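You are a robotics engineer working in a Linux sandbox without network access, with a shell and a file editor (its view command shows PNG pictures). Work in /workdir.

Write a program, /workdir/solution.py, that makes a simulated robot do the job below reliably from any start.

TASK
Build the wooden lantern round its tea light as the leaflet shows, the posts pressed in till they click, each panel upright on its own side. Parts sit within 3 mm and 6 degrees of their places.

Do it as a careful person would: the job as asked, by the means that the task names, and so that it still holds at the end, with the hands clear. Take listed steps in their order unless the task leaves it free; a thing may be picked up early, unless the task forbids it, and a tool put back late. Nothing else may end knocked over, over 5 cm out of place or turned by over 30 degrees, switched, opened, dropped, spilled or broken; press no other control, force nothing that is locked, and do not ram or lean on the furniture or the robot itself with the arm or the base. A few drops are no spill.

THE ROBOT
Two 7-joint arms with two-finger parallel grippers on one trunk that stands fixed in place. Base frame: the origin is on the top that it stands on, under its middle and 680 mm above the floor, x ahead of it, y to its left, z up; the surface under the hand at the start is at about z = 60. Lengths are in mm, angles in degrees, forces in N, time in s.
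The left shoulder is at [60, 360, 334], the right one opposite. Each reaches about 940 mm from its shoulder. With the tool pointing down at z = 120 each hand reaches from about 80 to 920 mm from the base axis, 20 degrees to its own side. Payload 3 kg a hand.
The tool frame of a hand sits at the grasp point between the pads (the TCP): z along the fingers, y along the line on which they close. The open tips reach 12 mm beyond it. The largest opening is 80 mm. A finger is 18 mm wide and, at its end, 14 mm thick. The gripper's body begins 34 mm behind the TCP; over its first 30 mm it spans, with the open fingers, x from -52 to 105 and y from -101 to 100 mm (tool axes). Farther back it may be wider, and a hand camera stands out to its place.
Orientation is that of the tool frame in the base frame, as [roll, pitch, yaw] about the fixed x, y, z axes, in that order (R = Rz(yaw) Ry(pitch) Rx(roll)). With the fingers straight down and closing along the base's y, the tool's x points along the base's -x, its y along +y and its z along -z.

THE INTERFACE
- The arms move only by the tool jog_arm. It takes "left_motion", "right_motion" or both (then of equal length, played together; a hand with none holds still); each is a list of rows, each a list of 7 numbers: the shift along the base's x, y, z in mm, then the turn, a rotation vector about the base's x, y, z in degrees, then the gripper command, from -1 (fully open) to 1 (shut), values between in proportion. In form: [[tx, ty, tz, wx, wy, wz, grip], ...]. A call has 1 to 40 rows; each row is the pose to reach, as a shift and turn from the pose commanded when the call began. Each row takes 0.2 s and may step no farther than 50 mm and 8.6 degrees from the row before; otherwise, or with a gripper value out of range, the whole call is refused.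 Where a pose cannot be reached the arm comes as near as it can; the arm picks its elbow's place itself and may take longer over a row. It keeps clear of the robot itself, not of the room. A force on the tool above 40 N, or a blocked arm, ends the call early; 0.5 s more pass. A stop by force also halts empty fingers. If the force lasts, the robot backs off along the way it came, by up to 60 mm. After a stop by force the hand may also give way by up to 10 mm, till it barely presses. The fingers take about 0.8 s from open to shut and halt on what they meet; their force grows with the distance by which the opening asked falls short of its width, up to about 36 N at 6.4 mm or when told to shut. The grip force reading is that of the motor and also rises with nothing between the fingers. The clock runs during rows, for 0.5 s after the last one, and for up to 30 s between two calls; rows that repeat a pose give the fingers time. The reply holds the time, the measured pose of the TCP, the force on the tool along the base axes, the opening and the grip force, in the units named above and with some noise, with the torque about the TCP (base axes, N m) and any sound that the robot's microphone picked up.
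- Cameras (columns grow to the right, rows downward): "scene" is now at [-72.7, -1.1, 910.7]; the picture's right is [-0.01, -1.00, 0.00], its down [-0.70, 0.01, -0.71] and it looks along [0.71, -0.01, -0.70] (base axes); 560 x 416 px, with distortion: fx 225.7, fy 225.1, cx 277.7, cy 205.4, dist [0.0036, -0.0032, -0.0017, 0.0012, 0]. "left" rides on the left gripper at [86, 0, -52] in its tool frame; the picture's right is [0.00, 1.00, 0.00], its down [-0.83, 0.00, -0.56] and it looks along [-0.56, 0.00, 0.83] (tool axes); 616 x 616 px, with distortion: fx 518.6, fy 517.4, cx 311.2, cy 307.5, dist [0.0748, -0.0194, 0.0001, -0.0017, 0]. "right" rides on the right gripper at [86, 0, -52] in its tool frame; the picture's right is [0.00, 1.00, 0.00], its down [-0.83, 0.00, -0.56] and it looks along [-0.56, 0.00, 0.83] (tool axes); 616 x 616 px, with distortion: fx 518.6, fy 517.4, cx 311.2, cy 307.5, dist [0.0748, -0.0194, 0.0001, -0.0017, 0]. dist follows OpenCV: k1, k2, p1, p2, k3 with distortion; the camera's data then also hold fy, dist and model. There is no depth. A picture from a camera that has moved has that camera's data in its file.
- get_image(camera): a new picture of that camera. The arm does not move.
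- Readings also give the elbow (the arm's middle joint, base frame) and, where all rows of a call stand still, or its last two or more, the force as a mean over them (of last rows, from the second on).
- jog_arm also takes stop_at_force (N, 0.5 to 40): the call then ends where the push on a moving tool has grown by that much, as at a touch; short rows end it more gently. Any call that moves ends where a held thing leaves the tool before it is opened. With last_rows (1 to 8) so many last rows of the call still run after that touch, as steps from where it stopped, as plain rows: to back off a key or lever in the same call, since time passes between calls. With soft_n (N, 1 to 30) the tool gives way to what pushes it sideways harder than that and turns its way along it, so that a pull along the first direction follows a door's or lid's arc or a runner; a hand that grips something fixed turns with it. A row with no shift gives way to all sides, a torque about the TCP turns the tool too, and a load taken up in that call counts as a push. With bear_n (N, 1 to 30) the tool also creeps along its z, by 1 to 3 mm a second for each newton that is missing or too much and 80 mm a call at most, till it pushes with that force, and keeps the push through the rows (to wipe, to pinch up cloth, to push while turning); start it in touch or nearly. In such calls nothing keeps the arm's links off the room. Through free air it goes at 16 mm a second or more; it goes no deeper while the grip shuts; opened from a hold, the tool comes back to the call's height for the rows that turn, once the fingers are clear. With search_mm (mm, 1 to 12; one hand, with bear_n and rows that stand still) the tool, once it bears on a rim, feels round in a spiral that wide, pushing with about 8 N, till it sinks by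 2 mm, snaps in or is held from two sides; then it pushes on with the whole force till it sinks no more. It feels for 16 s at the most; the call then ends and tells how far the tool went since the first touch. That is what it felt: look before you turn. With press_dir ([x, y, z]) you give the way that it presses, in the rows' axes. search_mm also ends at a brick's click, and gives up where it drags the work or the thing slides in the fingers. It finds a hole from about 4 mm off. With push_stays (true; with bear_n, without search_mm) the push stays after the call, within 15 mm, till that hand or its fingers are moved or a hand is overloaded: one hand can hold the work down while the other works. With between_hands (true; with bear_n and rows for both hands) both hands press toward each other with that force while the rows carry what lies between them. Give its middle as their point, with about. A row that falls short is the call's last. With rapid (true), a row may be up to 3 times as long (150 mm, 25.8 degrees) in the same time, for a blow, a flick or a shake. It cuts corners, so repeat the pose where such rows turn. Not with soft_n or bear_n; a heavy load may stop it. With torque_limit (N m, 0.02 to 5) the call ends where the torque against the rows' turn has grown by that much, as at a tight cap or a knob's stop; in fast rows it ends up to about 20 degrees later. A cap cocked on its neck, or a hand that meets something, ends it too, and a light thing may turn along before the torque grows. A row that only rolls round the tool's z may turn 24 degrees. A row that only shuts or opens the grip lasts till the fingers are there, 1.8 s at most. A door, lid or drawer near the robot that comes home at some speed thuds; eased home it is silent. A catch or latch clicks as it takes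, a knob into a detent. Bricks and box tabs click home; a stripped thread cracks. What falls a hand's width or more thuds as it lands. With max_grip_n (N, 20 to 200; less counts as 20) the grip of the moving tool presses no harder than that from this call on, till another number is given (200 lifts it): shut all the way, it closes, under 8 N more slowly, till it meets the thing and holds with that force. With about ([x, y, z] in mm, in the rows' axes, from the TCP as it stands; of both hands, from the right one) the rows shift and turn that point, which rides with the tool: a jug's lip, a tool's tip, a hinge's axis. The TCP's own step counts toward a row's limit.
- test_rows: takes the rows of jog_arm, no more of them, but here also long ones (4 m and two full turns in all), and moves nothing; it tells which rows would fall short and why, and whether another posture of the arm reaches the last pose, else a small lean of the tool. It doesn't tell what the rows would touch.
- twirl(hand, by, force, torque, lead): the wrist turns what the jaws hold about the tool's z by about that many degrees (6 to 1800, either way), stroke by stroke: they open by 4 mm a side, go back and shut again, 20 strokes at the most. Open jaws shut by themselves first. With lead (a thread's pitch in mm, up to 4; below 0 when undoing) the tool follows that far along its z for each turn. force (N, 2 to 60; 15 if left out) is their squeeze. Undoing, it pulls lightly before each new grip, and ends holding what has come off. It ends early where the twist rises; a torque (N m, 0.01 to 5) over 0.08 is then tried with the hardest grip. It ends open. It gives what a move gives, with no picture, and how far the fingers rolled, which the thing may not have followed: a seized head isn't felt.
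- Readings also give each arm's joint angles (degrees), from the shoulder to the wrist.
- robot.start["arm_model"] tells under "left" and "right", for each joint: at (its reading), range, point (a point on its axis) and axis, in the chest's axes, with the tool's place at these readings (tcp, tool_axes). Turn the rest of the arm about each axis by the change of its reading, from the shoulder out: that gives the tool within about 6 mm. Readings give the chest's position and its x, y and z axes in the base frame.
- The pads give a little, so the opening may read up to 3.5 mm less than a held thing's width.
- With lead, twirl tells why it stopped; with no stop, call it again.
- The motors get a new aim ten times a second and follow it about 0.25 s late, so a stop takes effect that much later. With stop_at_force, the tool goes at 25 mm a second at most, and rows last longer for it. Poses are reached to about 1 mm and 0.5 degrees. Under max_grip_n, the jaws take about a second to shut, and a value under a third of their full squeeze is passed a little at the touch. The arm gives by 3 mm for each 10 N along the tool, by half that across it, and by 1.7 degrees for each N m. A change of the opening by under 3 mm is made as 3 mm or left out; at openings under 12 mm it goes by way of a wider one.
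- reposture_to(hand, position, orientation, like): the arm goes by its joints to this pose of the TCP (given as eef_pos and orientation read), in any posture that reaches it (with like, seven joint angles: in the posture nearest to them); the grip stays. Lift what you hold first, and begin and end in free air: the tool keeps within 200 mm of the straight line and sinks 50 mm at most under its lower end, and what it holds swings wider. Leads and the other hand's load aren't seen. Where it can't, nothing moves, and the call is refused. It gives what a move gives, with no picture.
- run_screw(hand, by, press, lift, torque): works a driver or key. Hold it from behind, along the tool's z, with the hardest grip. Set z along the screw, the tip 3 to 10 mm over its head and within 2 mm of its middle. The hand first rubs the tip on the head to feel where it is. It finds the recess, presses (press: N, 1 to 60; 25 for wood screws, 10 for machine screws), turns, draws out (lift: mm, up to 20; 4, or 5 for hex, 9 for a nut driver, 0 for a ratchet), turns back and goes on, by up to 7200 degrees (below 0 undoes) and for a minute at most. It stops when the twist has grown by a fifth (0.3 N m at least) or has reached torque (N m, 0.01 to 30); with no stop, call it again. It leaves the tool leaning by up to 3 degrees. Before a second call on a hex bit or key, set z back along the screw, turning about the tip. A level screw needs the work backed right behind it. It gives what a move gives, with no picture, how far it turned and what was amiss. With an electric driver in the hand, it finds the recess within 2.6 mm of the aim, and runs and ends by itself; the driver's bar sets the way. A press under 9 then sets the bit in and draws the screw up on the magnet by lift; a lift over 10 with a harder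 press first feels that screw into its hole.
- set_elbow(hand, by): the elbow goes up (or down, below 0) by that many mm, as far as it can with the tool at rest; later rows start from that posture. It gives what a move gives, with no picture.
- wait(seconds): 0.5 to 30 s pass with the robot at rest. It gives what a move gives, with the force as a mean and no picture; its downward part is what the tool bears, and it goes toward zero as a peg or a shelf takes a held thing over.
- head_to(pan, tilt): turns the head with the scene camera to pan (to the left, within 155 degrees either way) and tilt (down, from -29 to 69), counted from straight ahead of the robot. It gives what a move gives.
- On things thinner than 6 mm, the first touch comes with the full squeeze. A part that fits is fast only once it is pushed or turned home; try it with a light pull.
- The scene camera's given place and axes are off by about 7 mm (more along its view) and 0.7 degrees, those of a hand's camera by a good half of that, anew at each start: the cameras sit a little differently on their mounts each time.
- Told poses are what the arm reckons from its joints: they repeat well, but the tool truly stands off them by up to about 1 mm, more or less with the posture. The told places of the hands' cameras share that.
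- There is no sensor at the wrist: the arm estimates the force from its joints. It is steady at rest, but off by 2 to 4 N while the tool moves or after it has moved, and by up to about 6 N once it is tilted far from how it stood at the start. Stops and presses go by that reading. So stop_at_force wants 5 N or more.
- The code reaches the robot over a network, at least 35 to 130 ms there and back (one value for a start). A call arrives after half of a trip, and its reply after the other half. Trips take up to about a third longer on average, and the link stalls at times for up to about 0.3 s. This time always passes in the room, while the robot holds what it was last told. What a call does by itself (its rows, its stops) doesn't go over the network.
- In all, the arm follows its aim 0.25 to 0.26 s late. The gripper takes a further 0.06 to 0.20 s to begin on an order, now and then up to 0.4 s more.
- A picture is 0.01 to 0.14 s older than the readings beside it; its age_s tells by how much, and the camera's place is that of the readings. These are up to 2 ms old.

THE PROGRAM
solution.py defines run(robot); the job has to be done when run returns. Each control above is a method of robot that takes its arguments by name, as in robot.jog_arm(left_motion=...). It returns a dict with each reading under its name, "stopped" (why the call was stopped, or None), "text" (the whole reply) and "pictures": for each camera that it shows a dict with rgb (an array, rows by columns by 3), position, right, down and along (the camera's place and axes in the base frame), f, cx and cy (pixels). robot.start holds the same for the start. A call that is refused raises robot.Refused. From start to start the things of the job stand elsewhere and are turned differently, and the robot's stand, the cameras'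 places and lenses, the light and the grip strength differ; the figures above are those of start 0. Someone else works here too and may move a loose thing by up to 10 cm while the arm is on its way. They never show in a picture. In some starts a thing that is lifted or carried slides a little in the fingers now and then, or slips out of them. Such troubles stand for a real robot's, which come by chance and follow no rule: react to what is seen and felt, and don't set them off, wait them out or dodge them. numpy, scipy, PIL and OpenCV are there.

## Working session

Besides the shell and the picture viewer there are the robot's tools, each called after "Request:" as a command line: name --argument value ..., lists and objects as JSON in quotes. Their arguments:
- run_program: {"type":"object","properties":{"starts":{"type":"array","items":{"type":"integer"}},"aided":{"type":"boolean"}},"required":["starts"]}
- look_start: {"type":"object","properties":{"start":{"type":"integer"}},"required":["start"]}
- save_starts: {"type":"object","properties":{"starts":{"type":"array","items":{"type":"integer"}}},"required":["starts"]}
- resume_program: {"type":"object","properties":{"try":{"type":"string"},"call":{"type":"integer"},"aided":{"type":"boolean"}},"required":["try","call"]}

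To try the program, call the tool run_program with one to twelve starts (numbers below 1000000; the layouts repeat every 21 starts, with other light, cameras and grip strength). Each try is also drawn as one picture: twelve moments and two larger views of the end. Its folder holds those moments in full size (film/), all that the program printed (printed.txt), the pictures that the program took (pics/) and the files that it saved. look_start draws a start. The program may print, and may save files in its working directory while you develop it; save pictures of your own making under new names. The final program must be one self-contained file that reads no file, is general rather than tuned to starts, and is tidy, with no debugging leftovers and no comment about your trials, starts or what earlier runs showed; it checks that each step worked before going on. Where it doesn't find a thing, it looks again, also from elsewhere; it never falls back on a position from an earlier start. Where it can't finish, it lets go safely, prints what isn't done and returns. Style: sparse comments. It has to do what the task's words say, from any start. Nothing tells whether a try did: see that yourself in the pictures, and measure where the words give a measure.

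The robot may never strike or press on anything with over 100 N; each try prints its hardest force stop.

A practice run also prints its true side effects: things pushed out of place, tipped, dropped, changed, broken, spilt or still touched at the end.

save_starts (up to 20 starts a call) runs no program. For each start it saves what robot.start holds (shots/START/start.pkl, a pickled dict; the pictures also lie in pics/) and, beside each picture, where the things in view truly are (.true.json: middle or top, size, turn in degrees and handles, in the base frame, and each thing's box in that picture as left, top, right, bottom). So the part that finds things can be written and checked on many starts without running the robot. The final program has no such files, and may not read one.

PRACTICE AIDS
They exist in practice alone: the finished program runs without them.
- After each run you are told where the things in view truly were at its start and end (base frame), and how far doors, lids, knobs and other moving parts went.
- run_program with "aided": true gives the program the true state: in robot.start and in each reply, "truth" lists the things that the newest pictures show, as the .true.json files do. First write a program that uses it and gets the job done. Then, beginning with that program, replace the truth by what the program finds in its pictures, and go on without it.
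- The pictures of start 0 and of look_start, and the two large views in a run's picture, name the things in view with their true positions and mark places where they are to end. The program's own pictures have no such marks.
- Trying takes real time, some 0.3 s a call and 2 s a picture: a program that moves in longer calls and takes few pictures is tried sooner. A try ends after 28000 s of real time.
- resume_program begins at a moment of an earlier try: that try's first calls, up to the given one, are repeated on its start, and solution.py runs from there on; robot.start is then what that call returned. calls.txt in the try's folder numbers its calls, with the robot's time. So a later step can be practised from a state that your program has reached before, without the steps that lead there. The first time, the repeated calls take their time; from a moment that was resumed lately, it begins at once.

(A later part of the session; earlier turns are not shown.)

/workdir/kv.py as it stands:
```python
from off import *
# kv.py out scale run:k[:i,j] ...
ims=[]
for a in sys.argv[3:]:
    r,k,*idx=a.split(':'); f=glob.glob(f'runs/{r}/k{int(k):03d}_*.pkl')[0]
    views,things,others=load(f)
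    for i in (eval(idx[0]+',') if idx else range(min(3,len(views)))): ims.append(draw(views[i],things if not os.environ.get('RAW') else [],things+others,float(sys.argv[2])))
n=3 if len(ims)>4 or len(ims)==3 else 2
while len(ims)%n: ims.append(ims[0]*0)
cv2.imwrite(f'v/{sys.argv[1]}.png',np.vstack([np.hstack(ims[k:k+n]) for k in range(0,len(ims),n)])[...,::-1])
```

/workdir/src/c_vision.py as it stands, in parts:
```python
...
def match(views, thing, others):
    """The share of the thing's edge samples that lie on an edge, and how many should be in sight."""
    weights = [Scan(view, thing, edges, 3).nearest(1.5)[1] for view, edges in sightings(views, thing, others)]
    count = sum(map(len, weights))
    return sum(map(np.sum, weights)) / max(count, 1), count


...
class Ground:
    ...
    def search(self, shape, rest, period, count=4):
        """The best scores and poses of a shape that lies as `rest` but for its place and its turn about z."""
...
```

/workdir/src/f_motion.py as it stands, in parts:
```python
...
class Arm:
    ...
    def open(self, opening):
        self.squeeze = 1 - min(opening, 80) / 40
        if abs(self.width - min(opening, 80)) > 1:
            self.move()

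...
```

Request:
run_program --starts '[51,44,47,59]' --aided true

```text
start 51: the program ran to its end; ended at 496 s after 290 calls; force stops 0; side effects: wj light broken; picture: runs/025_start51/film.png
truly, at the start (base frame, mm): lantern base middle [235.0, -38.0, 6.0], turned 94.0 degrees; battery tea light middle [390.0, -72.0, 18.0], turned 71.0 degrees; fir panel middle [435.0, -213.0, 49.0], turned -90.0 degrees; house panel middle [435.0, -317.0, 49.0], turned -90.0 degrees; star panel middle [406.0, 246.0, 49.0], turned -91.0 degrees; heart panel middle [404.0, 142.0, 49.0], turned -91.0 degrees; lantern roof middle [195.0, -225.0, 17.0], turned 81.0 degrees; corner post middle [230.0, 184.0, 58.0], turned -54.0 degrees; corner post middle [278.0, 220.0, 58.0], turned -54.0 degrees; corner post middle [265.0, 136.0, 58.0], turned -54.0 degrees; corner post middle [314.0, 172.0, 58.0], turned -54.0 degrees; leaflet middle [606.0, -181.0, 133.0], turned -89.0 degrees; panel holder middle [435.0, -265.0, 11.0], turned -90.0 degrees; panel holder middle [405.0, 194.0, 11.0], turned -91.0 degrees; letter t type middle [355.0, 360.0, 12.0], turned -97.0 degrees; brass heart middle [367.0, 420.0, 12.0], turned -86.0 degrees
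truly, at the end (base frame, mm): lantern base middle [235.0, -38.0, 6.0], turned 94.0 degrees; battery tea light middle [390.0, -72.0, 18.0], turned 70.0 degrees; fir panel middle [435.0, -213.0, 49.0], turned -90.0 degrees; house panel middle [435.0, -317.0, 49.0], turned -90.0 degrees; star panel middle [406.0, 246.0, 49.0], turned -91.0 degrees; heart panel middle [404.0, 142.0, 49.0], turned -91.0 degrees; lantern roof middle [195.0, -225.0, 17.0], turned 81.0 degrees; corner post middle [230.0, 184.0, 58.0], turned -54.0 degrees; corner post middle [278.0, 220.0, 58.0], turned -54.0 degrees; corner post middle [265.0, 136.0, 58.0], turned -54.0 degrees; corner post middle [314.0, 172.0, 58.0], turned -54.0 degrees; leaflet middle [544.0, 600.0, 133.0], turned -90.0 degrees
Setback: the tea light is not between the fingers.
Setback: the tea light is not between the fingers.
Setback: the tea light is not where it was.
Setback: the tea light is not where it was.
Setback: the tea light is not where it was.
Setback: the tea light is not where it was.
Setback: the tea light is not where it was.
Setback: the tea light is not where it was.
Setback: the tea light is not where it was.
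Setback: the tea light is not where it was.
Setback: the tea light is not where it was.
Setback: the tea light is not where it was.
Setback: the tea light is not where it was.
Setback: the tea light is not where it was.
Not done: tea light, post, post, post, post, fir, house, star, heart, roof.

start 44: the program ran to its end; ended at 883 s after 595 calls; force stops 0; side effects: none; picture: runs/025_start44/film.png
truly, at the start (base frame, mm): lantern base middle [776.0, 89.0, 66.0], turned -64.0 degrees; battery tea light middle [641.0, 2.0, 78.0], turned -134.0 degrees; fir panel middle [624.0, 174.0, 109.0], turned 98.0 degrees; house panel middle [610.0, 278.0, 109.0], turned 98.0 degrees; star panel middle [601.0, -218.0, 109.0], turned 87.0 degrees; heart panel middle [607.0, -114.0, 109.0], turned 87.0 degrees; lantern roof middle [832.0, 257.0, 77.0], turned -157.0 degrees; corner post middle [802.0, -242.0, 118.0], turned 103.0 degrees; corner post middle [744.0, -255.0, 118.0], turned 103.0 degrees; corner post middle [789.0, -183.0, 118.0], turned 103.0 degrees; corner post middle [730.0, -197.0, 118.0], turned 103.0 degrees; leaflet middle [506.0, -650.0, 193.0], turned 90.0 degrees; foiled travel journal middle [485.0, -940.0, 67.0], turned 94.0 degrees; leaflet middle [436.0, 10.0, 193.0], turned 90.0 degrees; panel holder middle [617.0, 226.0, 71.0], turned 98.0 degrees; letter a type middle [683.0, -590.0, 72.0], turned 99.0 degrees
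truly, at the end (base frame, mm): lantern base middle [637.0, 24.0, 66.0], turned -64.0 degrees; house panel middle [619.0, 62.0, 117.0], turned 26.0 degrees; heart panel middle [599.0, 6.0, 117.0], turned 115.0 degrees; lantern roof middle [637.0, 24.0, 179.0], turned 115.0 degrees; corner post middle [617.0, -32.0, 117.0], turned 116.0 degrees; corner post middle [693.0, 4.0, 117.0], turned 116.0 degrees; corner post middle [581.0, 44.0, 117.0], turned 116.0 degrees; corner post middle [656.0, 80.0, 117.0], turned 116.0 degrees; leaflet middle [506.0, -650.0, 193.0], turned 90.0 degrees
Setback: injected block.
Setback: injected block.
Setback: injected loss.
Setback: injected loss.
The lantern is built.

start 47: the program ran to its end; ended at 1060 s after 706 calls; force stops 0; side effects: wj roof is still touched; picture: runs/025_start47/film.png
truly, at the start (base frame, mm): lantern base middle [308.0, -84.0, 6.0], turned 84.0 degrees; battery tea light middle [437.0, -86.0, 18.0], turned 117.0 degrees; fir panel middle [438.0, -237.0, 49.0], turned -102.0 degrees; house panel middle [416.0, -339.0, 49.0], turned -102.0 degrees; star panel middle [450.0, 139.0, 49.0], turned -91.0 degrees; heart panel middle [449.0, 35.0, 49.0], turned -91.0 degrees; lantern roof middle [162.0, -208.0, 17.0], turned 91.0 degrees; corner post middle [261.0, 93.0, 58.0], turned -70.0 degrees; corner post middle [318.0, 113.0, 58.0], turned -70.0 degrees; corner post middle [282.0, 36.0, 58.0], turned -70.0 degrees; corner post middle [339.0, 57.0, 58.0], turned -70.0 degrees; leaflet middle [604.0, -79.0, 133.0], turned -88.0 degrees; panel holder middle [427.0, -288.0, 11.0], turned -102.0 degrees; panel holder middle [450.0, 87.0, 11.0], turned -91.0 degrees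; letter t type middle [355.0, 360.0, 12.0], turned -97.0 degrees; brass heart middle [367.0, 420.0, 12.0], turned -86.0 degrees
truly, at the end (base frame, mm): lantern base middle [306.0, -86.0, 6.0], turned 85.0 degrees; battery tea light middle [306.0, -86.0, 25.0], turned 56.0 degrees; fir panel middle [348.0, -89.0, 57.0], turned -95.0 degrees; house panel middle [310.0, -44.0, 57.0], turned -5.0 degrees; star panel middle [302.0, -128.0, 57.0], turned -5.0 degrees; heart panel middle [264.0, -83.0, 57.0], turned -95.0 degrees; lantern roof middle [411.0, 606.0, 473.0], turned 180.0 degrees; corner post middle [352.0, -48.0, 57.0], turned -95.0 degrees; corner post middle [345.0, -131.0, 57.0], turned -95.0 degrees; corner post middle [261.0, -124.0, 57.0], turned -95.0 degrees; corner post middle [268.0, -41.0, 57.0], turned -95.0 degrees; leaflet middle [544.0, 600.0, 133.0], turned -90.0 degrees
Setback: injected block.
Setback: the house slipped out of the fingers.
Setback: injected block.
Setback: injected loss.
Setback: the roof slipped out of the fingers.
Setback: injected loss.
Setback: there is no clear way for the arm.
Setback: the left hand did not get through: None.
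Setback: the left hand did not get through: None.
Setback: the left hand did not get through: None.
Setback: there is no clear way for the arm.
Setback: the left hand did not get through: None.
Setback: there is no clear way for the arm.
Setback: the left hand did not get through: None.
Setback: the left hand did not get through: None.
Setback: the left hand did not get through: None.
Setback: the left hand did not get through: None.
Setback: the left hand did not get through: None.
Setback: the left hand did not get through: None.
Not done: roof.

start 59: the program ran to its end; ended at 980 s after 669 calls; force stops 0; side effects: none; picture: runs/025_start59/film.png
truly, at the start (base frame, mm): lantern base middle [856.0, 55.0, 66.0], turned 142.0 degrees; battery tea light middle [644.0, 31.0, 78.0], turned 56.0 degrees; fir panel middle [631.0, 144.0, 109.0], turned 86.0 degrees; house panel middle [638.0, 248.0, 109.0], turned 86.0 degrees; star panel middle [632.0, -233.0, 109.0], turned 91.0 degrees; heart panel middle [630.0, -129.0, 109.0], turned 91.0 degrees; lantern roof middle [835.0, 289.0, 77.0], turned -99.0 degrees; corner post middle [787.0, -173.0, 118.0], turned 106.0 degrees; corner post middle [730.0, -191.0, 118.0], turned 106.0 degrees; corner post middle [770.0, -116.0, 118.0], turned 106.0 degrees; corner post middle [713.0, -133.0, 118.0], turned 106.0 degrees; leaflet middle [506.0, -650.0, 193.0], turned 90.0 degrees; leaflet middle [469.0, 12.0, 193.0], turned 93.0 degrees; foiled travel journal middle [485.0, -940.0, 67.0], turned 94.0 degrees; panel holder middle [634.0, 196.0, 71.0], turned 86.0 degrees; letter a type middle [683.0, -590.0, 72.0], turned 99.0 degrees
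truly, at the end (base frame, mm): lantern base middle [673.0, -3.0, 66.0], turned 150.0 degrees; house panel middle [636.0, 18.0, 117.0], turned 60.0 degrees; heart panel middle [653.0, -39.0, 117.0], turned 150.0 degrees; lantern roof middle [674.0, -2.0, 179.0], turned 150.0 degrees; corner post middle [689.0, -60.0, 117.0], turned 150.0 degrees; corner post middle [730.0, 13.0, 117.0], turned 150.0 degrees; corner post middle [616.0, -18.0, 117.0], turned 150.0 degrees; corner post middle [657.0, 55.0, 117.0], turned 150.0 degrees; leaflet middle [506.0, -650.0, 193.0], turned 90.0 degrees
Setback: injected block.
Setback: the fir slipped out of the fingers.
Setback: injected block.
Setback: injected loss.
Setback: injected loss.
The lantern is built.
```

```bash
cd /workdir && grep -v "^   kept\|TEXT" runs/025_start51/log.txt | sed -n '/=== plan/,$p' | head -60 | cut -c1-200; grep -h TEXT runs/025_start51/log.txt | sort | uniq -c | sort -rn | head -8 | cut -c1-250
```

```text
=== plan tea light 1.31 left 0 [  52.65   17.67    0.03  128.81    0.08   33.47 -153.32] [ 0.   0.  18.8] [ 0.  0. -1.] 37 
  #42 t108.7 jog l [ 0.   0.   0.   0.   0.   0.  -0.4] -> [456.1  -9.5 298.8] F [1.1 1.8 1. ] w 56.00 0.00  
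  #43 t110.2 rep l [389.69 -71.69 128.51] -> [389.5 -71.8 128.4] F [-0.5  0.4  0.7] w 56.00 0.00 0.20 
track tea light 0.90 73 [-0.56  0.2   0.46  0.01  0.02 -0.  ] [389.14 -71.59   0.17] 4.02
  #46 t113.9 jog l [ -0.84   0.16 -49.93   0.1    0.06   0.01  -0.4 ] -> [388.7 -71.6  78.7] F [1.9 0.3 3.1] w 56.00 0.00  
track tea light 0.81 73 [ 0.08 -0.28  0.68  0.02  0.04 -0.  ] [389.21 -71.87   0.85] 4.02
  #49 t117.1 jog l [  0.66  -0.36 -31.15   0.12   0.11   0.01  -0.4 ] -> [389.8 -72.   47.1] F [-2.1 -0.5  1.7] w 56.00 0.10  
track tea light 0.75 73 [ 0.09 -0.06  0.04  0.08  0.09 -0.  ] [389.3  -71.94   0.89] 4.02
  #52 t119.9 jog l [ -0.44   0.14 -23.71   0.2    0.2    0.01  -0.4 ] -> [389.3 -71.6  24.2] F [-1.8 -0.7  1.5] w 56.00 0.00  
  #53 t121.2 jog l [ 0.05 -0.36 -4.51 -0.15 -0.08  0.12 -0.4 ] -> [389.3 -71.9  19.7] F [ 0.8 -0.7  2.1] w 56.00 0.00  
  #54 t122.8 jog l [0. 0. 0. 0. 0. 0. 1.] -> [389.2 -71.8  19.7] F [ 0.8 -0.6  2.3] w 31.20 44.70  
      TRUE battery tea light 390 -72 18 70 0
!!! TROUBLE the tea light is not between the fingers 
  #55 t123.8 jog l [ 0.    0.    0.    0.    0.    0.   -0.16] -> [389.2 -71.9  19.6] F [ 0.8 -0.7  2.2] w 46.00 0.10  
  #56 t126.9 jog l [ 0.24 -0.23 60.    0.    0.    0.   -0.16] -> [389.6 -72.4  79.3] F [-2.1 -1.  -0.5] w 46.00 0.00  
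  #57 t128.7 jog l [ 0.    0.   71.54  0.    0.    0.   -0.16] -> [389.6 -72.4 151.1] F [-0.7 -0.7 -0.9] w 46.00 0.10  
  #58 t131.0 rep l [428.87 -94.78 307.27] -> [428.4 -95.3 306.6] F [-1.3  0.6  0.4] w 46.00 0.00 2.80 
  #61 t137.2 rep l [291.16 -20.74 289.01] -> [291.5 -21.1 289.1] F [-0.2 -0.7 -0.4] w 46.00 0.00 4.30 
  #64 t141.7 rep l [ 327.7  -220.92  262.25] -> [ 327.3 -220.7  262.2] F [ 0.7 -0.2 -2.5] w 46.00 0.00 0.20 
  #67 t147.4 rep l [487.53  55.9  262.25] -> [487.5  56.4 262.4] F [-1.7 -2.3 -1.5] w 46.00 0.10 2.60 
   review leaflet 0.48 73 [2.46 1.08 0.35 0.12 0.01 1.07]
   review post holder 0.52 118 [ 0.81  1.03  0.84 -0.01 -0.01 -0.49]
   review panel holder 0.79 399 [ 0.21  0.99  2.05  0.05  0.07 -0.01]
   review panel holder 0.86 226 [ 0.72  0.29  1.47 -0.11  0.   -0.29]
   review base 0.80 691 [ 0.89  0.63  1.44  0.03 -0.   -0.  ]
   review roof 0.84 284 [ 0.23  1.57  1.37 -0.01  0.06 -0.21]
   review fir 0.75 575 [ 0.25  1.03  1.83 -0.02 -0.07  0.08]
   review house 0.82 294 [-0.19  2.1   1.52  0.05 -0.05 -0.39]
   review star 0.92 125 [ 1.15  2.15  0.03 -0.    0.01  0.05]
   review heart 0.84 273 [ 0.47  0.13  1.34 -0.04 -0.01 -0.17]
   find tea light 0.60 [389.01 -72.97  19.8 ] [ 0. -0.  1.] 4.02
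=== plan tea light 1.36 left 0 [ 52.72  17.6    0.01 128.45   0.14  34.11 -63.32] [ 0.   0.  18.8] [ 0.  0. -1.] 37 
  #70 t152.1 jog l [ 0.   0.   0.   0.   0.   0.  -0.4] -> [487.4  56.2 262.3] F [-1.6 -2.2 -1.6] w 56.00 0.00  
  #71 t153.8 rep l [389.35 -73.15 130.6 ] -> [389.5 -73.1 130.7] F [ 1.4 -0.4  1. ] w 56.00 0.10 2.50 
track tea light 0.37 73 [ 2.05  3.65  0.09  0.    0.   -0.  ] [391.   -69.3    1.89] 4.02
  #74 t158.0 jog l [  1.94   3.88 -49.91   0.01  -0.22   0.02  -0.4 ] -> [391.1 -69.6  80.8] F [-1.6 -0.9  0. ] w 56.00 0.00  
track tea light 0.41 73 [-1.36 -2.36 -0.7  -0.02  0.02  0.  ] [389.64 -71.66   1.19] 4.02
  #77 t161.3 jog l [ -1.2   -2.22 -33.01   0.07   0.2    0.01  -0.4 ] -> [390.2 -71.5  47.7] F [ 0.6 -0.9  1. ] w 56.00 0.00  
track tea light 0.41 73 [-0.13 -0.6  -0.82 -0.    0.03  0.  ] [389.51 -72.26   0.37] 4.02
  #80 t164.2 jog l [ -0.6   -0.69 -24.63   0.07   0.22   0.01  -0.4 ] -> [390.  -72.3  23.2] F [ 1.7 -1.1  0.3] w 56.00 0.00  
  #81 t165.4 jog l [-0.42  0.02 -4.03 -0.06 -0.27  0.12 -0.4 ] -> [389.1 -72.1  19.5] F [-0.7 -1.3 -0.4] w 56.00 0.10  
  #82 t166.2 jog l [ 0.48 -0.18 -0.33  0.07  0.22  0.01 -0.4 ] -> [389.8 -72.7  18.9] F [-0.5  0.1  0.2] w 56.00 0.00  
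  #83 t167.5 jog l [0. 0. 0. 0. 0. 0. 1.] -> [389.8 -72.7  19. ] F [ 0.   0.1 -0.1] w 31.20 45.20  
!!! TROUBLE the tea light is not between the fingers 
  #84 t168.4 jog l [ 0.    0.    0.    0.    0.    0.   -0.16] -> [389.7 -72.6  18.9] F [-0.5  0.3 -0.4] w 46.00 0.00  
  #85 t171.4 jog l [ 0.52 -0.14 60.    0.    0.    0.   -0.16] -> [390.2 -72.7  79.3] F [-0.9  0.4 -1.5] w 46.00 0.00  
  #86 t173.2 jog l [ 0.    0.   71.78  0.    0.    0.   -0.16] -> [390.  -72.2 150.5] F [-0.2 -0.3 -2.9] w 46.00 0.10  
  #87 t175.2 rep l [354.45 -92.56 308.03] -> [354.2 -92.9 308.4] F [-0.8  1.2 -1.1] w 46.00 0.00 7.80 
  #90 t178.7 rep l [410.68  87.55 262.25] -> [410.7  87.8 262.2] F [-0.1 -1.8 -1.6] w 46.00 0.00 1.00 
  #93 t183.6 rep l [ 368.48 -232.11  262.25] -> [ 368.3 -232.2  262.1] F [ 1.   1.4 -0.3] w 46.00 0.00 2.00 
  #96 t188.7 rep l [ 322.07 -186.49  274.43] -> [ 322.1 -186.9  274.9] F [ 0.6  0.5 -0.8] w 46.00 0.00 2.10 
  #97 t192.4 rep l [ 278.85 -136.21  281.34] -> [ 278.3 -136.7  281.3] F [-0.2 -1.1 -0.9] w 46.00 0.10 1.60 
   review leaflet 0.61 79 [-0.24 -0.6   1.09  0.16  0.08  0.01]
   review post holder 0.62 151 [ 0.94  0.85  1.26 -0.04 -0.02 -0.2 ]
   review panel holder 0.79 346 [ 0.1   0.26  0.81  0.09 -0.05 -0.18]
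   review panel holder 0.87 278 [ 0.63  0.2   1.24 -0.1  -0.01 -0.03]
   review base 0.79 645 [ 0.55  0.25  1.16 -0.    0.02 -0.01]
   review roof 0.89 251 [ 0.73  1.12  1.28  0.01  0.06 -0.15]
   review fir 0.71 587 [ 0.26  0.18  0.88 -0.05  0.02 -0.41]
   review house 0.71 142 [-0.3  -3.41 -0.22 -0.03  0.01 -0.13]
```

```bash
cd /workdir && ls runs/025_start51/ | head -30; python kv.py o1 0.7 025_start51:2 025_start51:3 025_start51:4 025_start51:5:0 025_start51:6:0 025_start51:8:0
```

```text
calls.txt
film
film.png
k001_survey.pkl
k002_pick.pkl
k003_pick.pkl
k004_pick.pkl
k005_round.pkl
k006_pick.pkl
k007_pick.pkl
k008_pick.pkl
k009_round.pkl
k010_pick.pkl
k011_round.pkl
k012_pick.pkl
k013_round.pkl
k014_pick.pkl
k015_round.pkl
k016_pick.pkl
k017_round.pkl
k018_pick.pkl
k019_round.pkl
k020_pick.pkl
k021_round.pkl
k022_pick.pkl
k023_round.pkl
k024_pick.pkl
k025_round.pkl
k026_pick.pkl
k027_pick.pkl
```

View /workdir/v/o1.png

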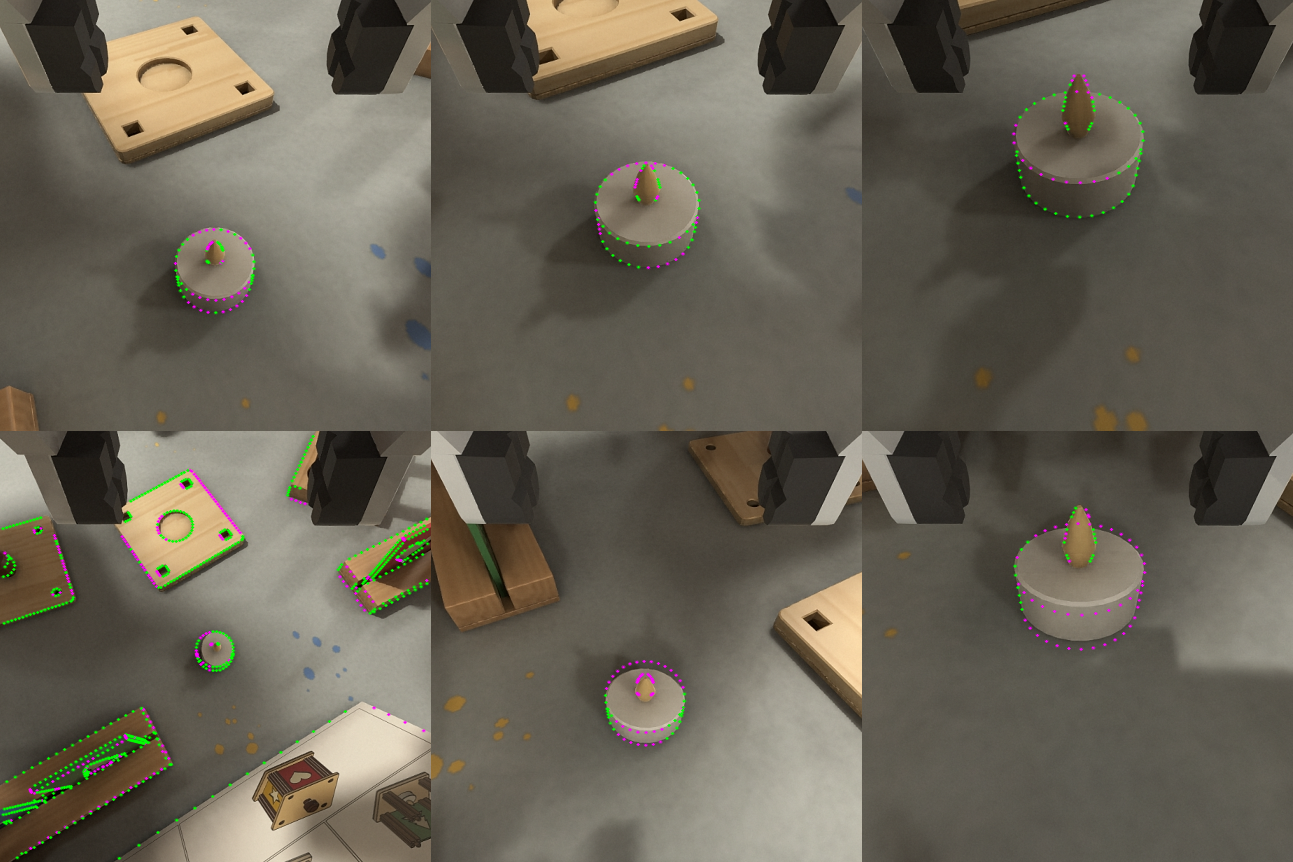

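```bash
cd /workdir && python - <<'EOF'
import glob,re
rows=[]
for f in sorted(glob.glob('runs/0[12]*/log.txt')):
    L=open(f).read().split('\n'); kind=None; out={}
    for l in L:
        m=re.match(r'=== plan (tea light|\w+) ',l)
        if m: kind=m.group(1); continue
        m=re.search(r'jog . \[0\. 0\. 0\. 0\. 0\. 0\. 1\.\].* w ([\d.]+) ([\d.]+)',l)
        if m and kind: out.setdefault(kind,[]).append((float(m.group(1)),float(m.group(2)))); kind=None
    if 'tea light' in out: rows.append((out['tea light'][0][1],out['tea light'][0][0],f.split('/')[1],out.get('post',[None])[0],out.get('roof',[None])[0]))
seen=set()
for r in sorted(rows):
    s=r[2].split('start')[1]
    if s not in seen: print(r[0],r[1],s,r[3],r[4],end=' | '); seen.add(s)
EOF
```

```text
23.1 36.3 105 (17.9, 22.8) (23.9, 23.1) | 24.9 36.1 25 (18.0, 24.5) (24.0, 25.3) | 25.6 36.2 4 (18.0, 26.0) (24.1, 26.4) | 25.9 36.0 112 (17.9, 25.7) (24.0, 25.9) | 26.0 36.1 118 (18.0, 26.4) (24.0, 26.1) | 26.0 36.2 108 (17.9, 26.0) (24.0, 26.0) | 27.5 36.1 22 (18.0, 26.6) (24.0, 27.0) | 27.8 0.0 10 None None | 27.9 36.0 121 (18.0, 28.1) (23.2, 27.9) | 28.0 36.3 7 None None | 28.0 36.3 41 (18.0, 27.6) (24.0, 28.7) | 28.8 36.3 47 (18.1, 29.5) (24.1, 28.2) | 28.9 35.6 11 (17.9, 29.0) (24.1, 29.2) | 28.9 36.0 120 (18.2, 28.9) (23.4, 28.8) | 28.9 36.0 24 (18.0, 28.8) (24.0, 28.6) | 29.4 35.4 14 (18.0, 30.9) (24.1, 30.4) | 29.5 36.1 116 (17.9, 30.0) (24.1, 29.9) | 29.6 36.2 5 (18.0, 30.1) (24.0, 30.2) | 29.6 36.4 8 (18.0, 29.3) (24.0, 28.8) | 29.8 36.0 9 (17.9, 30.0) (24.1, 29.6) | 29.9 36.0 111 (18.1, 29.9) (23.9, 30.0) | 30.1 35.8 115 (17.9, 30.8) (24.1, 30.7) | 30.4 36.1 109 (17.9, 31.6) (24.1, 30.4) | 30.8 35.5 1 None None | 30.9 35.9 2 (18.1, 31.2) (23.9, 31.2) | 31.2 36.1 30 (18.0, 31.0) (24.0, 30.6) | 31.6 35.9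 19 (18.1, 31.6) (23.9, 32.1) | 31.8 36.0 123 (18.0, 32.3) (24.0, 32.0) | 32.0 35.9 42 (17.9, 32.2) (23.9, 31.5) | 32.0 36.1 107 (18.0, 32.1) (24.0, 32.2) | 32.3 36.0 20 (18.0, 32.7) (24.0, 33.7) | 32.6 36.0 117 (18.2, 33.5) (24.1, 33.2) | 32.8 35.9 15 None None | 33.2 35.7 16 (17.9, 33.2) (23.9, 33.5) | 33.2 36.3 119 (17.9, 32.7) (23.7, 32.6) | 34.0 36.0 17 (18.0, 33.7) None | 34.3 35.2 125 (18.0, 34.0) (24.0, 34.2) | 34.7 36.1 122 (18.2, 35.6) (23.9, 35.5) | 34.8 35.9 44 (18.0, 35.1) (23.6, 35.0) | 35.0 36.2 28 (18.0, 34.9) None | 35.4 36.0 124 (18.0, 35.7) (23.9, 35.0) | 35.5 36.0 0 (17.8, 36.0) None | 35.9 36.1 114 (18.1, 35.8) (23.9, 36.0) | 36.0 34.5 106 (18.0, 36.4) (24.0, 36.4) | 36.4 35.3 38 (18.1, 36.8) None | 37.8 35.9 36 (18.0, 38.1) (24.0, 37.9) | 38.3 36.0 18 (18.0, 37.8) None | 38.5 35.7 6 (18.1, 39.1) (23.9, 38.7) | 38.9 35.2 110 (18.0, 40.9) (23.8, 41.4) | 40.1 35.5 23 (17.9, 41.8) (24.2, 41.5) | 40.5 35.9 3 (18.1, 41.3) (24.0, 40.9) | 40.7 35.8 12 (17.9, 41.0) (24.0, 40.7) | 40.7 36.1 113 (17.9, 40.9) (23.9, 41.0) | 41.7 35.2 26 (18.0, 43.4) (24.0, 44.0) | 42.1 35.4 33 (17.9, 42.3) (23.9, 41.8) | 44.1 34.7 59 (17.9, 43.6) (24.0, 43.9) | 44.7 31.2 51 None None | 45.1 36.0 13 (18.0, 44.7) None | 
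```

```bash
cd /workdir && grep -v "^   kept\|TEXT\|review" runs/025_start47/log.txt | sed -n '/=== plan roof/,$p' | grep -v "TRUE \(panel\|leaf\|corner\|fir\|house\|star\|heart\|batt\|brass\)" | head -110 | cut -c1-175
```

```text
=== plan roof 2.92 left 0 [ 45.3   19.93  31.28 133.92 -22.87  18.38   6.  ] [ 0.  0. 24.] [-0.   -0.21 -0.98] 24 
  #553 t797.6 jog l [ 0.    0.    0.    0.    0.    0.   -0.15] -> [263.6 -83.8 152.3] F [-0.2  0.2 -1.5] w 45.90 0.10  
  #554 t799.1 rep l [ 160.74 -185.25  170.68] -> [ 160.3 -185.1  170.6] F [ 0.6 -0.2 -1.6] w 45.90 0.10 0.60 
  #555 t800.0 rep l [ 160.74 -185.25  130.68] -> [ 160.7 -184.9  130.7] F [ 1.3  0.4 -1.5] w 45.90 0.20 0.60 
track roof 0.86 178 [ 0.44  0.25  0.67 -0.07  0.04 -0.14] [ 161.45 -208.01   -0.21] 0.80
  #558 t803.8 jog l [  0.5  -10.65 -48.45  -0.13  -0.11   0.04  -0.15] -> [ 161.5 -196.3   82.5] F [ 2.   2.  -0.7] w 45.90 0.00  
track roof 0.79 178 [-0.04  0.06  0.4   0.01  0.03  0.01] [ 161.41 -207.95    0.18] 0.81
  #561 t806.9 jog l [ -0.07  -5.92 -30.74  -0.12  -0.08   0.05  -0.15] -> [ 161.4 -201.1   51.1] F [0.5 0.5 0.6] w 45.90 0.10  
track roof 0.70 151 [-0.02  0.01 -0.01 -0.06 -0.01  0.  ] [ 161.39 -207.94    0.17] 0.81
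  #564 t809.7 jog l [ -0.07  -5.82 -23.32  -0.09   0.4   -0.45  -0.15] -> [ 161.  -207.9   28.2] F [0.  0.4 0.6] w 45.90 0.10  
  #565 t810.8 jog l [ 0.43  0.04 -4.03  0.22 -0.18  0.07 -0.15] -> [ 161.6 -207.6   24.2] F [ 2.4  1.  -1.4] w 45.90 0.00  
  #566 t811.6 jog l [-0.17 -0.26 -0.03  0.32 -0.18  0.07 -0.15] -> [ 161.4 -207.6   24.1] F [-0.3  1.8 -0.4] w 45.90 0.00  
  #567 t813.1 jog l [0. 0. 0. 0. 0. 0. 1.] -> [ 160.9 -207.7   23.8] F [ 1.6  0.9 -1.7] w 24.10 28.20  
      TRUE lantern roof 161 -208 17 91 0
  #568 t814.7 jog l [ 0.  0. 50.  0.  0.  0.  1.] -> [ 161.5 -207.1   74. ] F [ 1.5  1.2 -0.5] w 0.00 22.80  stopped in row 5 (left hand): the held thing left the tool; the co
      TRUE lantern roof 163 -207 17 91 0
!!! TROUBLE the roof slipped out of the fingers 
  #569 t816.1 jog l [0.   0.   0.   0.   0.   0.   0.62] -> [ 161.5 -207.2   73.9] F [ 1.5  1.3 -0.5] w 15.20 0.20  
  #570 t818.0 jog l [ 0.    0.   78.22  0.    0.    0.    0.62] -> [ 161.4 -207.   151.9] F [ 1.9  0.9 -0.4] w 15.20 0.00  
  #571 t820.6 rep l [403.67 -96.09 244.4 ] -> [403.4 -96.3 244.3] F [ 0.  -0.1  1.6] w 15.20 0.10 0.20 
  #572 t824.2 rep l [ 236.51 -137.21  291.78] -> [ 236.7 -137.7  292. ] F [ 0.8 -1.7 -2.7] w 15.20 0.00 5.70 
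  #575 t828.6 rep l [ 277.61 -202.35  275.11] -> [ 277.8 -202.3  275. ] F [-1.6  0.6 -1.2] w 15.20 0.10 2.80 
  #576 t831.8 rep l [ 310.49 -268.93  261.82] -> [ 310.8 -268.9  262.2] F [ 1.2  0.6 -1.7] w 15.20 0.00 5.50 
  #579 t836.8 rep l [ 310.49 -145.65  261.82] -> [ 311.  -145.9  261.9] F [ 0.6 -0.8 -1.7] w 15.20 0.20 1.10 
  #582 t840.7 rep l [166.26 -96.65 288.59] -> [166.6 -96.3 288.6] F [ 1.4  0.6 -1.3] w 15.20 0.10 6.10 
   find roof 0.90 [ 162.18 -207.04   17.03] [ 0. -0.  1.] 0.88
  #585 t860.8 rep l [483.3  182.3  381.63] -> [483.4 182.5 381.8] F [-0.9 -0.1 -0.9] w 15.20 0.00 0.20 
  #586 t863.1 rep l [412.   607.   479.98] -> [411.8 606.8 480.3] F [ 0.9 -1.2 -1.4] w 15.20 0.00 0.40 
  #587 t865.3 rep r [ 422.44 -266.98  288.27] -> [ 421.9 -266.6  287.8] F [ 1.6  0.7 -0.4] w 32.90 0.10 0.40 
  #588 t867.4 rep r [ 167.14 -144.44  147.49] -> [ 166.6 -144.3  147.4] F [ 2.  -1.  -0.4] w 32.90 0.00 3.90 
  #591 t871.1 rep r [ 157.23 -144.44  147.49] -> [ 157.  -144.6  147.6] F [ 2.3 -0.9  1. ] w 32.90 0.10 4.60 
  #594 t875.7 rep r [ 287.07 -237.3   177.26] -> [ 286.6 -237.3  177.5] F [ 1.  -1.1  0. ] w 32.90 0.00 0.50 
  #595 t877.4 rep r [ 218.88 -234.06  147.49] -> [ 219.1 -233.5  147.2] F [ 1.5 -1.3 -3.4] w 32.90 0.00 2.20 
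   find roof 0.86 [ 162.52 -207.04   17.04] [-0.  0.  1.] 0.93
   ends (0.94) 1.00 0.82 [ 162.52 -207.04   17.04]
=== plan roof 2.88 left None [ 45.04  19.66  31.38 134.18 -22.81  18.31   5.81] [ 0.  0. 24.] [-0.   -0.21 -0.98] 24 RESCUE
  #598 t905.4 rep r [ 410.39 -350.61  289.52] -> [ 410.5 -351.2  289.6] F [ 1.4  0.3 -1.2] w 32.90 0.10 1.30 
  #599 t907.5 rep r [ 412.   -607.    479.98] -> [ 413.4 -605.6  480. ] F [ 2.4 -0.3  0.8] w 32.90 0.00 1.70 
  #600 t908.7 jog l [ 0.    0.    0.    0.    0.    0.   -0.15] -> [412.1 606.6 480.1] F [-0.1 -0.4 -1.4] w 45.90 0.00  
  #601 t910.6 rep l [567.83 190.72 295.48] -> [568.1 190.5 294.8] F [ 1.7  0.5 -0.9] w 45.90 0.10 2.00 
  #602 t912.4 rep l [ 162.02 -183.95  131.59] -> [ 161.8 -183.7  131.8] F [1.5 0.3 1.3] w 45.90 0.10 0.30 
track roof 0.87 178 [-0.19 -0.52  0.12 -0.1   0.1  -0.07] [ 162.35 -207.59    0.16] 0.86
  #605 t916.8 jog l [  0.11 -11.12 -49.1   -0.01   0.03  -0.14  -0.15] -> [ 162.1 -194.5   82.7] F [ 0.7  1.4 -0.1] w 45.90 0.10  
track roof 0.81 178 [-0.08  0.14 -0.01 -0.   -0.    0.02] [ 162.27 -207.45    0.15] 0.88
  #608 t920.4 jog l [  0.01  -7.04 -31.28  -0.01   0.03  -0.12  -0.15] -> [ 162.  -201.7   51.4] F [-0.1  0.4 -0.3] w 45.90 0.00  
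track roof 0.73 154 [-0.01  0.03  0.09 -0.09  0.01 -0.02] [ 162.26 -207.42    0.24] 0.86
  #611 t923.6 jog l [  0.17  -4.75 -23.55  -0.1    0.04  -0.14  -0.15] -> [ 162.8 -207.2   27.9] F [ 0.4 -0.1 -1.7] w 45.90 0.00  
  #612 t924.7 jog l [-0.52 -0.1  -3.66 -0.2   0.04  0.36 -0.15] -> [ 162.1 -207.3   24.1] F [ 1.8 -0.3 -2. ] w 45.90 0.10  
  #613 t926.3 jog l [0. 0. 0. 0. 0. 0. 1.] -> [ 162.1 -207.2   24. ] F [ 1.5 -1.3 -0.9] w 24.10 29.00  
  #614 t927.9 jog l [ 0.  0. 50.  0.  0.  0.  1.] -> [ 161.9 -206.5   73.9] F [ 0.4  0.7 -0.9] w 24.10 29.30  
      TRUE lantern roof 163 -207 67 91 0
  #615 t930.4 jog l [  0.     0.   111.94   0.     0.     0.     1.  ] -> [ 161.9 -206.7  186.4] F [ 3.4 -1.2 -1.9] w 24.10 29.00  
      TRUE lantern roof 162 -207 179 91 0
  #616 t934.4 rep l [306.   -86.71 208.57] -> [306.2 -86.7 208.6] F [ 0.7 -2.9 -1.2] w 24.10 28.50 4.60 
      TRUE lantern roof 306 -87 202 -5 1
  #617 t935.2 rep l [306.   -86.71 168.57] -> [306.3 -86.9 168.7] F [ 0.8  0.4 -1.1] w 24.10 28.90 4.90 
      TRUE lantern roof 306 -87 162 -5 0
INJECTED lost lantern
!!! TROUBLE injected loss 
  #618 t936.2 jog l [ 0.    0.   17.26  0.    0.    0.    1.  ] -> [305.8 -86.4 185.8] F [ 1.9 -0.5 -1.3] w 24.10 28.70  
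      TRUE lantern roof 306 -86 179 -5 1
  #619 t939.1 rep l [540.94 244.   337.87] -> [541.1 243.9 337.8] F [ 1.  -0.1 -3.3] w 24.10 29.00 1.80 
      TRUE lantern roof 541 245 331 85 9
  #620 t941.9 rep l [412.   607.   479.98] -> [412.7 606.9 479.8] F [0.6 0.8 0.5] w 24.10 29.10 0.40 
      TRUE lantern roof 411 607 473 -180 12
  #621 t945.3 rep r [ 376.49 -111.45  307.6 ] -> [ 377.3 -111.5  308. ] F [ 0.5 -0.6 -2. ] w 32.90 0.10 2.50 
      TRUE lantern roof 412 607 473 -180 12
  #624 t949.7 rep r [ 434.12 -239.31  261.82] -> [ 434.3 -239.6  262.3] F [ 0.6  0.7 -0.9] w 32.90 0.00 2.50 
      TRUE lantern roof 411 607 473 -180 12
  #627 t953.2 rep r [397.57  37.52 261.82] -> [397.2  38.1 262. ] F [1.3 0.  2.7] w 32.90 0.10 3.80 
  #630 t956.3 rep r [237.74  16.41 261.82] -> [238.2  16.  262. ] F [ 2.6 -0.4  1.9] w 32.90 0.00 1.00 
      TRUE lantern roof 412 607 473 -180 12
   find lantern 0.77 [306.18 -86.07  54.23] [-0. -0.  1.] -4.82
!!! TROUBLE there is no clear way for the arm 
  #633 t974.3 rep l [543.41 241.38 329.6 ] -> [543.5 242.4 329.4] F [ 2.  -1.9 -2.2] w 24.10 28.70 2.40 
      TRUE lantern roof 543 244 322 85 8
  #634 reposture_to REFUSED it found no way there; nothing moved
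  #635 t977.4 jog l [-12.23 -58.39 -22.58  -1.17   0.03 -13.08   1.  ] -> [531.3 183.4 306.8] F [ 0.5  1.  -3.2] w 24.10 29.10  
      TRUE lantern roof 531 184 300 72 7
  #636 t981.8 jog l [-34.08 -83.33 -34.34  -1.98   0.43 -19.6    1.  ] -> [496.9  99.9 273.1] F [ 1.4  1.1 -1.8] w 24.10 29.40  
      TRUE lantern roof 497 101 266 52 6
  #637 t987.0 jog l [-50.34 -75.04 -35.27  -1.84   0.53 -19.29   1.  ] -> [447.1  25.3 238. ] F [ 1.2 -0.3 -3.4] w 24.10 28.80  
      TRUE lantern roof 447 26 231 33 4
  #638 t993.0 jog l [-65.29 -63.44 -34.89  -1.63   0.52 -19.01   1.  ] -> [381.7 -38.3 202.8] F [-0.5 -0.9 -1. ] w 24.10 29.00  
      TRUE lantern roof 382 -38 196 14 2
  #639 t993.7 jog l [-75.47 -47.85 -34.31  -1.47   0.65 -19.02   1.  ] -> [381.8 -38.2 203. ] F [-0.5 -0.9 -1.1] w 24.10 28.80  
    KEYS {'left hand out of reach, approached as far as the arm can': 'row 1 (row 1: the arm would meet the other arm; short by 24.0 mm and 5.0 degrees)'}
  #640 t994.5 jog r [-22.18   0.23  55.75   0.     0.     0.     0.17] -> [238.2  16.1 261.9] F [ 2.5 -0.4  2.2] w 32.90 0.00  
    KEYS {'right hand out of reach, approached as far as the arm can': 'row 1 (row 1: the arm would meet the other arm; short by 5.0 mm and 0.0 degrees)'}
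  #641 t996.7 rep l [521.47  61.04 262.66] -> [522.   61.4 262.7] F [-0.8  0.  -0.7] w 24.10 29.60 3.70 
      TRUE lantern roof 522 65 257 47 30
  #642 reposture_to REFUSED it found no way there; nothing moved
  #643 t999.8 jog l [-14.45 -41.69 -42.53   1.16  -8.45   4.61   1.  ] -> [507.2  19.3 220. ] F [ 0.6 -0.1  0.2] w 24.10 29.30  
      TRUE lantern roof 508 23 214 54 32
  #644 t1004.6 jog l [-43.35 -66.43 -60.21  -3.79 -10.42   6.17   1.  ] -> [463.4 -46.9 160.3] F [ 0.6 -0.9  0.3] w 24.10 28.90  
      TRUE lantern roof 465 -43 154 67 32
  #645 t1007.0 jog l [-72.81 -65.98 -51.98  -9.19  -5.65   5.96   1.  ] -> [441.7 -66.7 144.3] F [ 1.7 -0.1 -2. ] w 24.10 29.00  
      TRUE lantern roof 443 -63 138 70 29
!!! TROUBLE the left hand did not get through: None 
  #646 t1008.2 jog r [-22.18   0.23  55.75   0.     0.     0.     0.17] -> [234.6  16.2 269.2] F [3.  0.6 1.5] w 32.90 0.10  
  #647 t1009.5 jog l [ 0.    0.   44.62  0.    0.    0.    1.  ] -> [441.4 -66.3 189.5] F [ 1.1 -0.5 -2.7] w 24.10 28.80  
      TRUE lantern roof 443 -63 183 70 29
  #648 reposture_to REFUSED it found no way there; nothing moved
  #649 t1011.1 jog l [-20.45  -3.91  -5.62  -1.07   5.91 -10.12   1.  ] -> [421.  -70.7 183.8] F [ 0.8 -1.8 -0.7] w 24.10 28.80  
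      TRUE lantern roof 423 -68 177 58 26
  #650 t1013.7 jog l [-30.58  -5.5   -5.71  -2.72   7.86 -15.79   1.  ] -> [391.  -76.1 177.8] F [ 1.3  0.4 -0.5] w 24.10 28.60  
      TRUE lantern roof 392 -74 171 40 20
  #651 t1015.3 jog l [-30.03  -4.85  -3.96  -3.89   6.7  -15.6    1.  ] -> [378.5 -77.5 176.3] F [ 1.4 -0.5 -0.1] w 24.10 29.50  
      TRUE lantern roof 379 -76 169 33 17
  #652 t1016.3 jog r [-22.18   0.23  55.75   0.     0.     0.     0.17] -> [234.6  16.2 271.8] F [ 1.4 -0.1  1.5] w 32.90 0.00  
```

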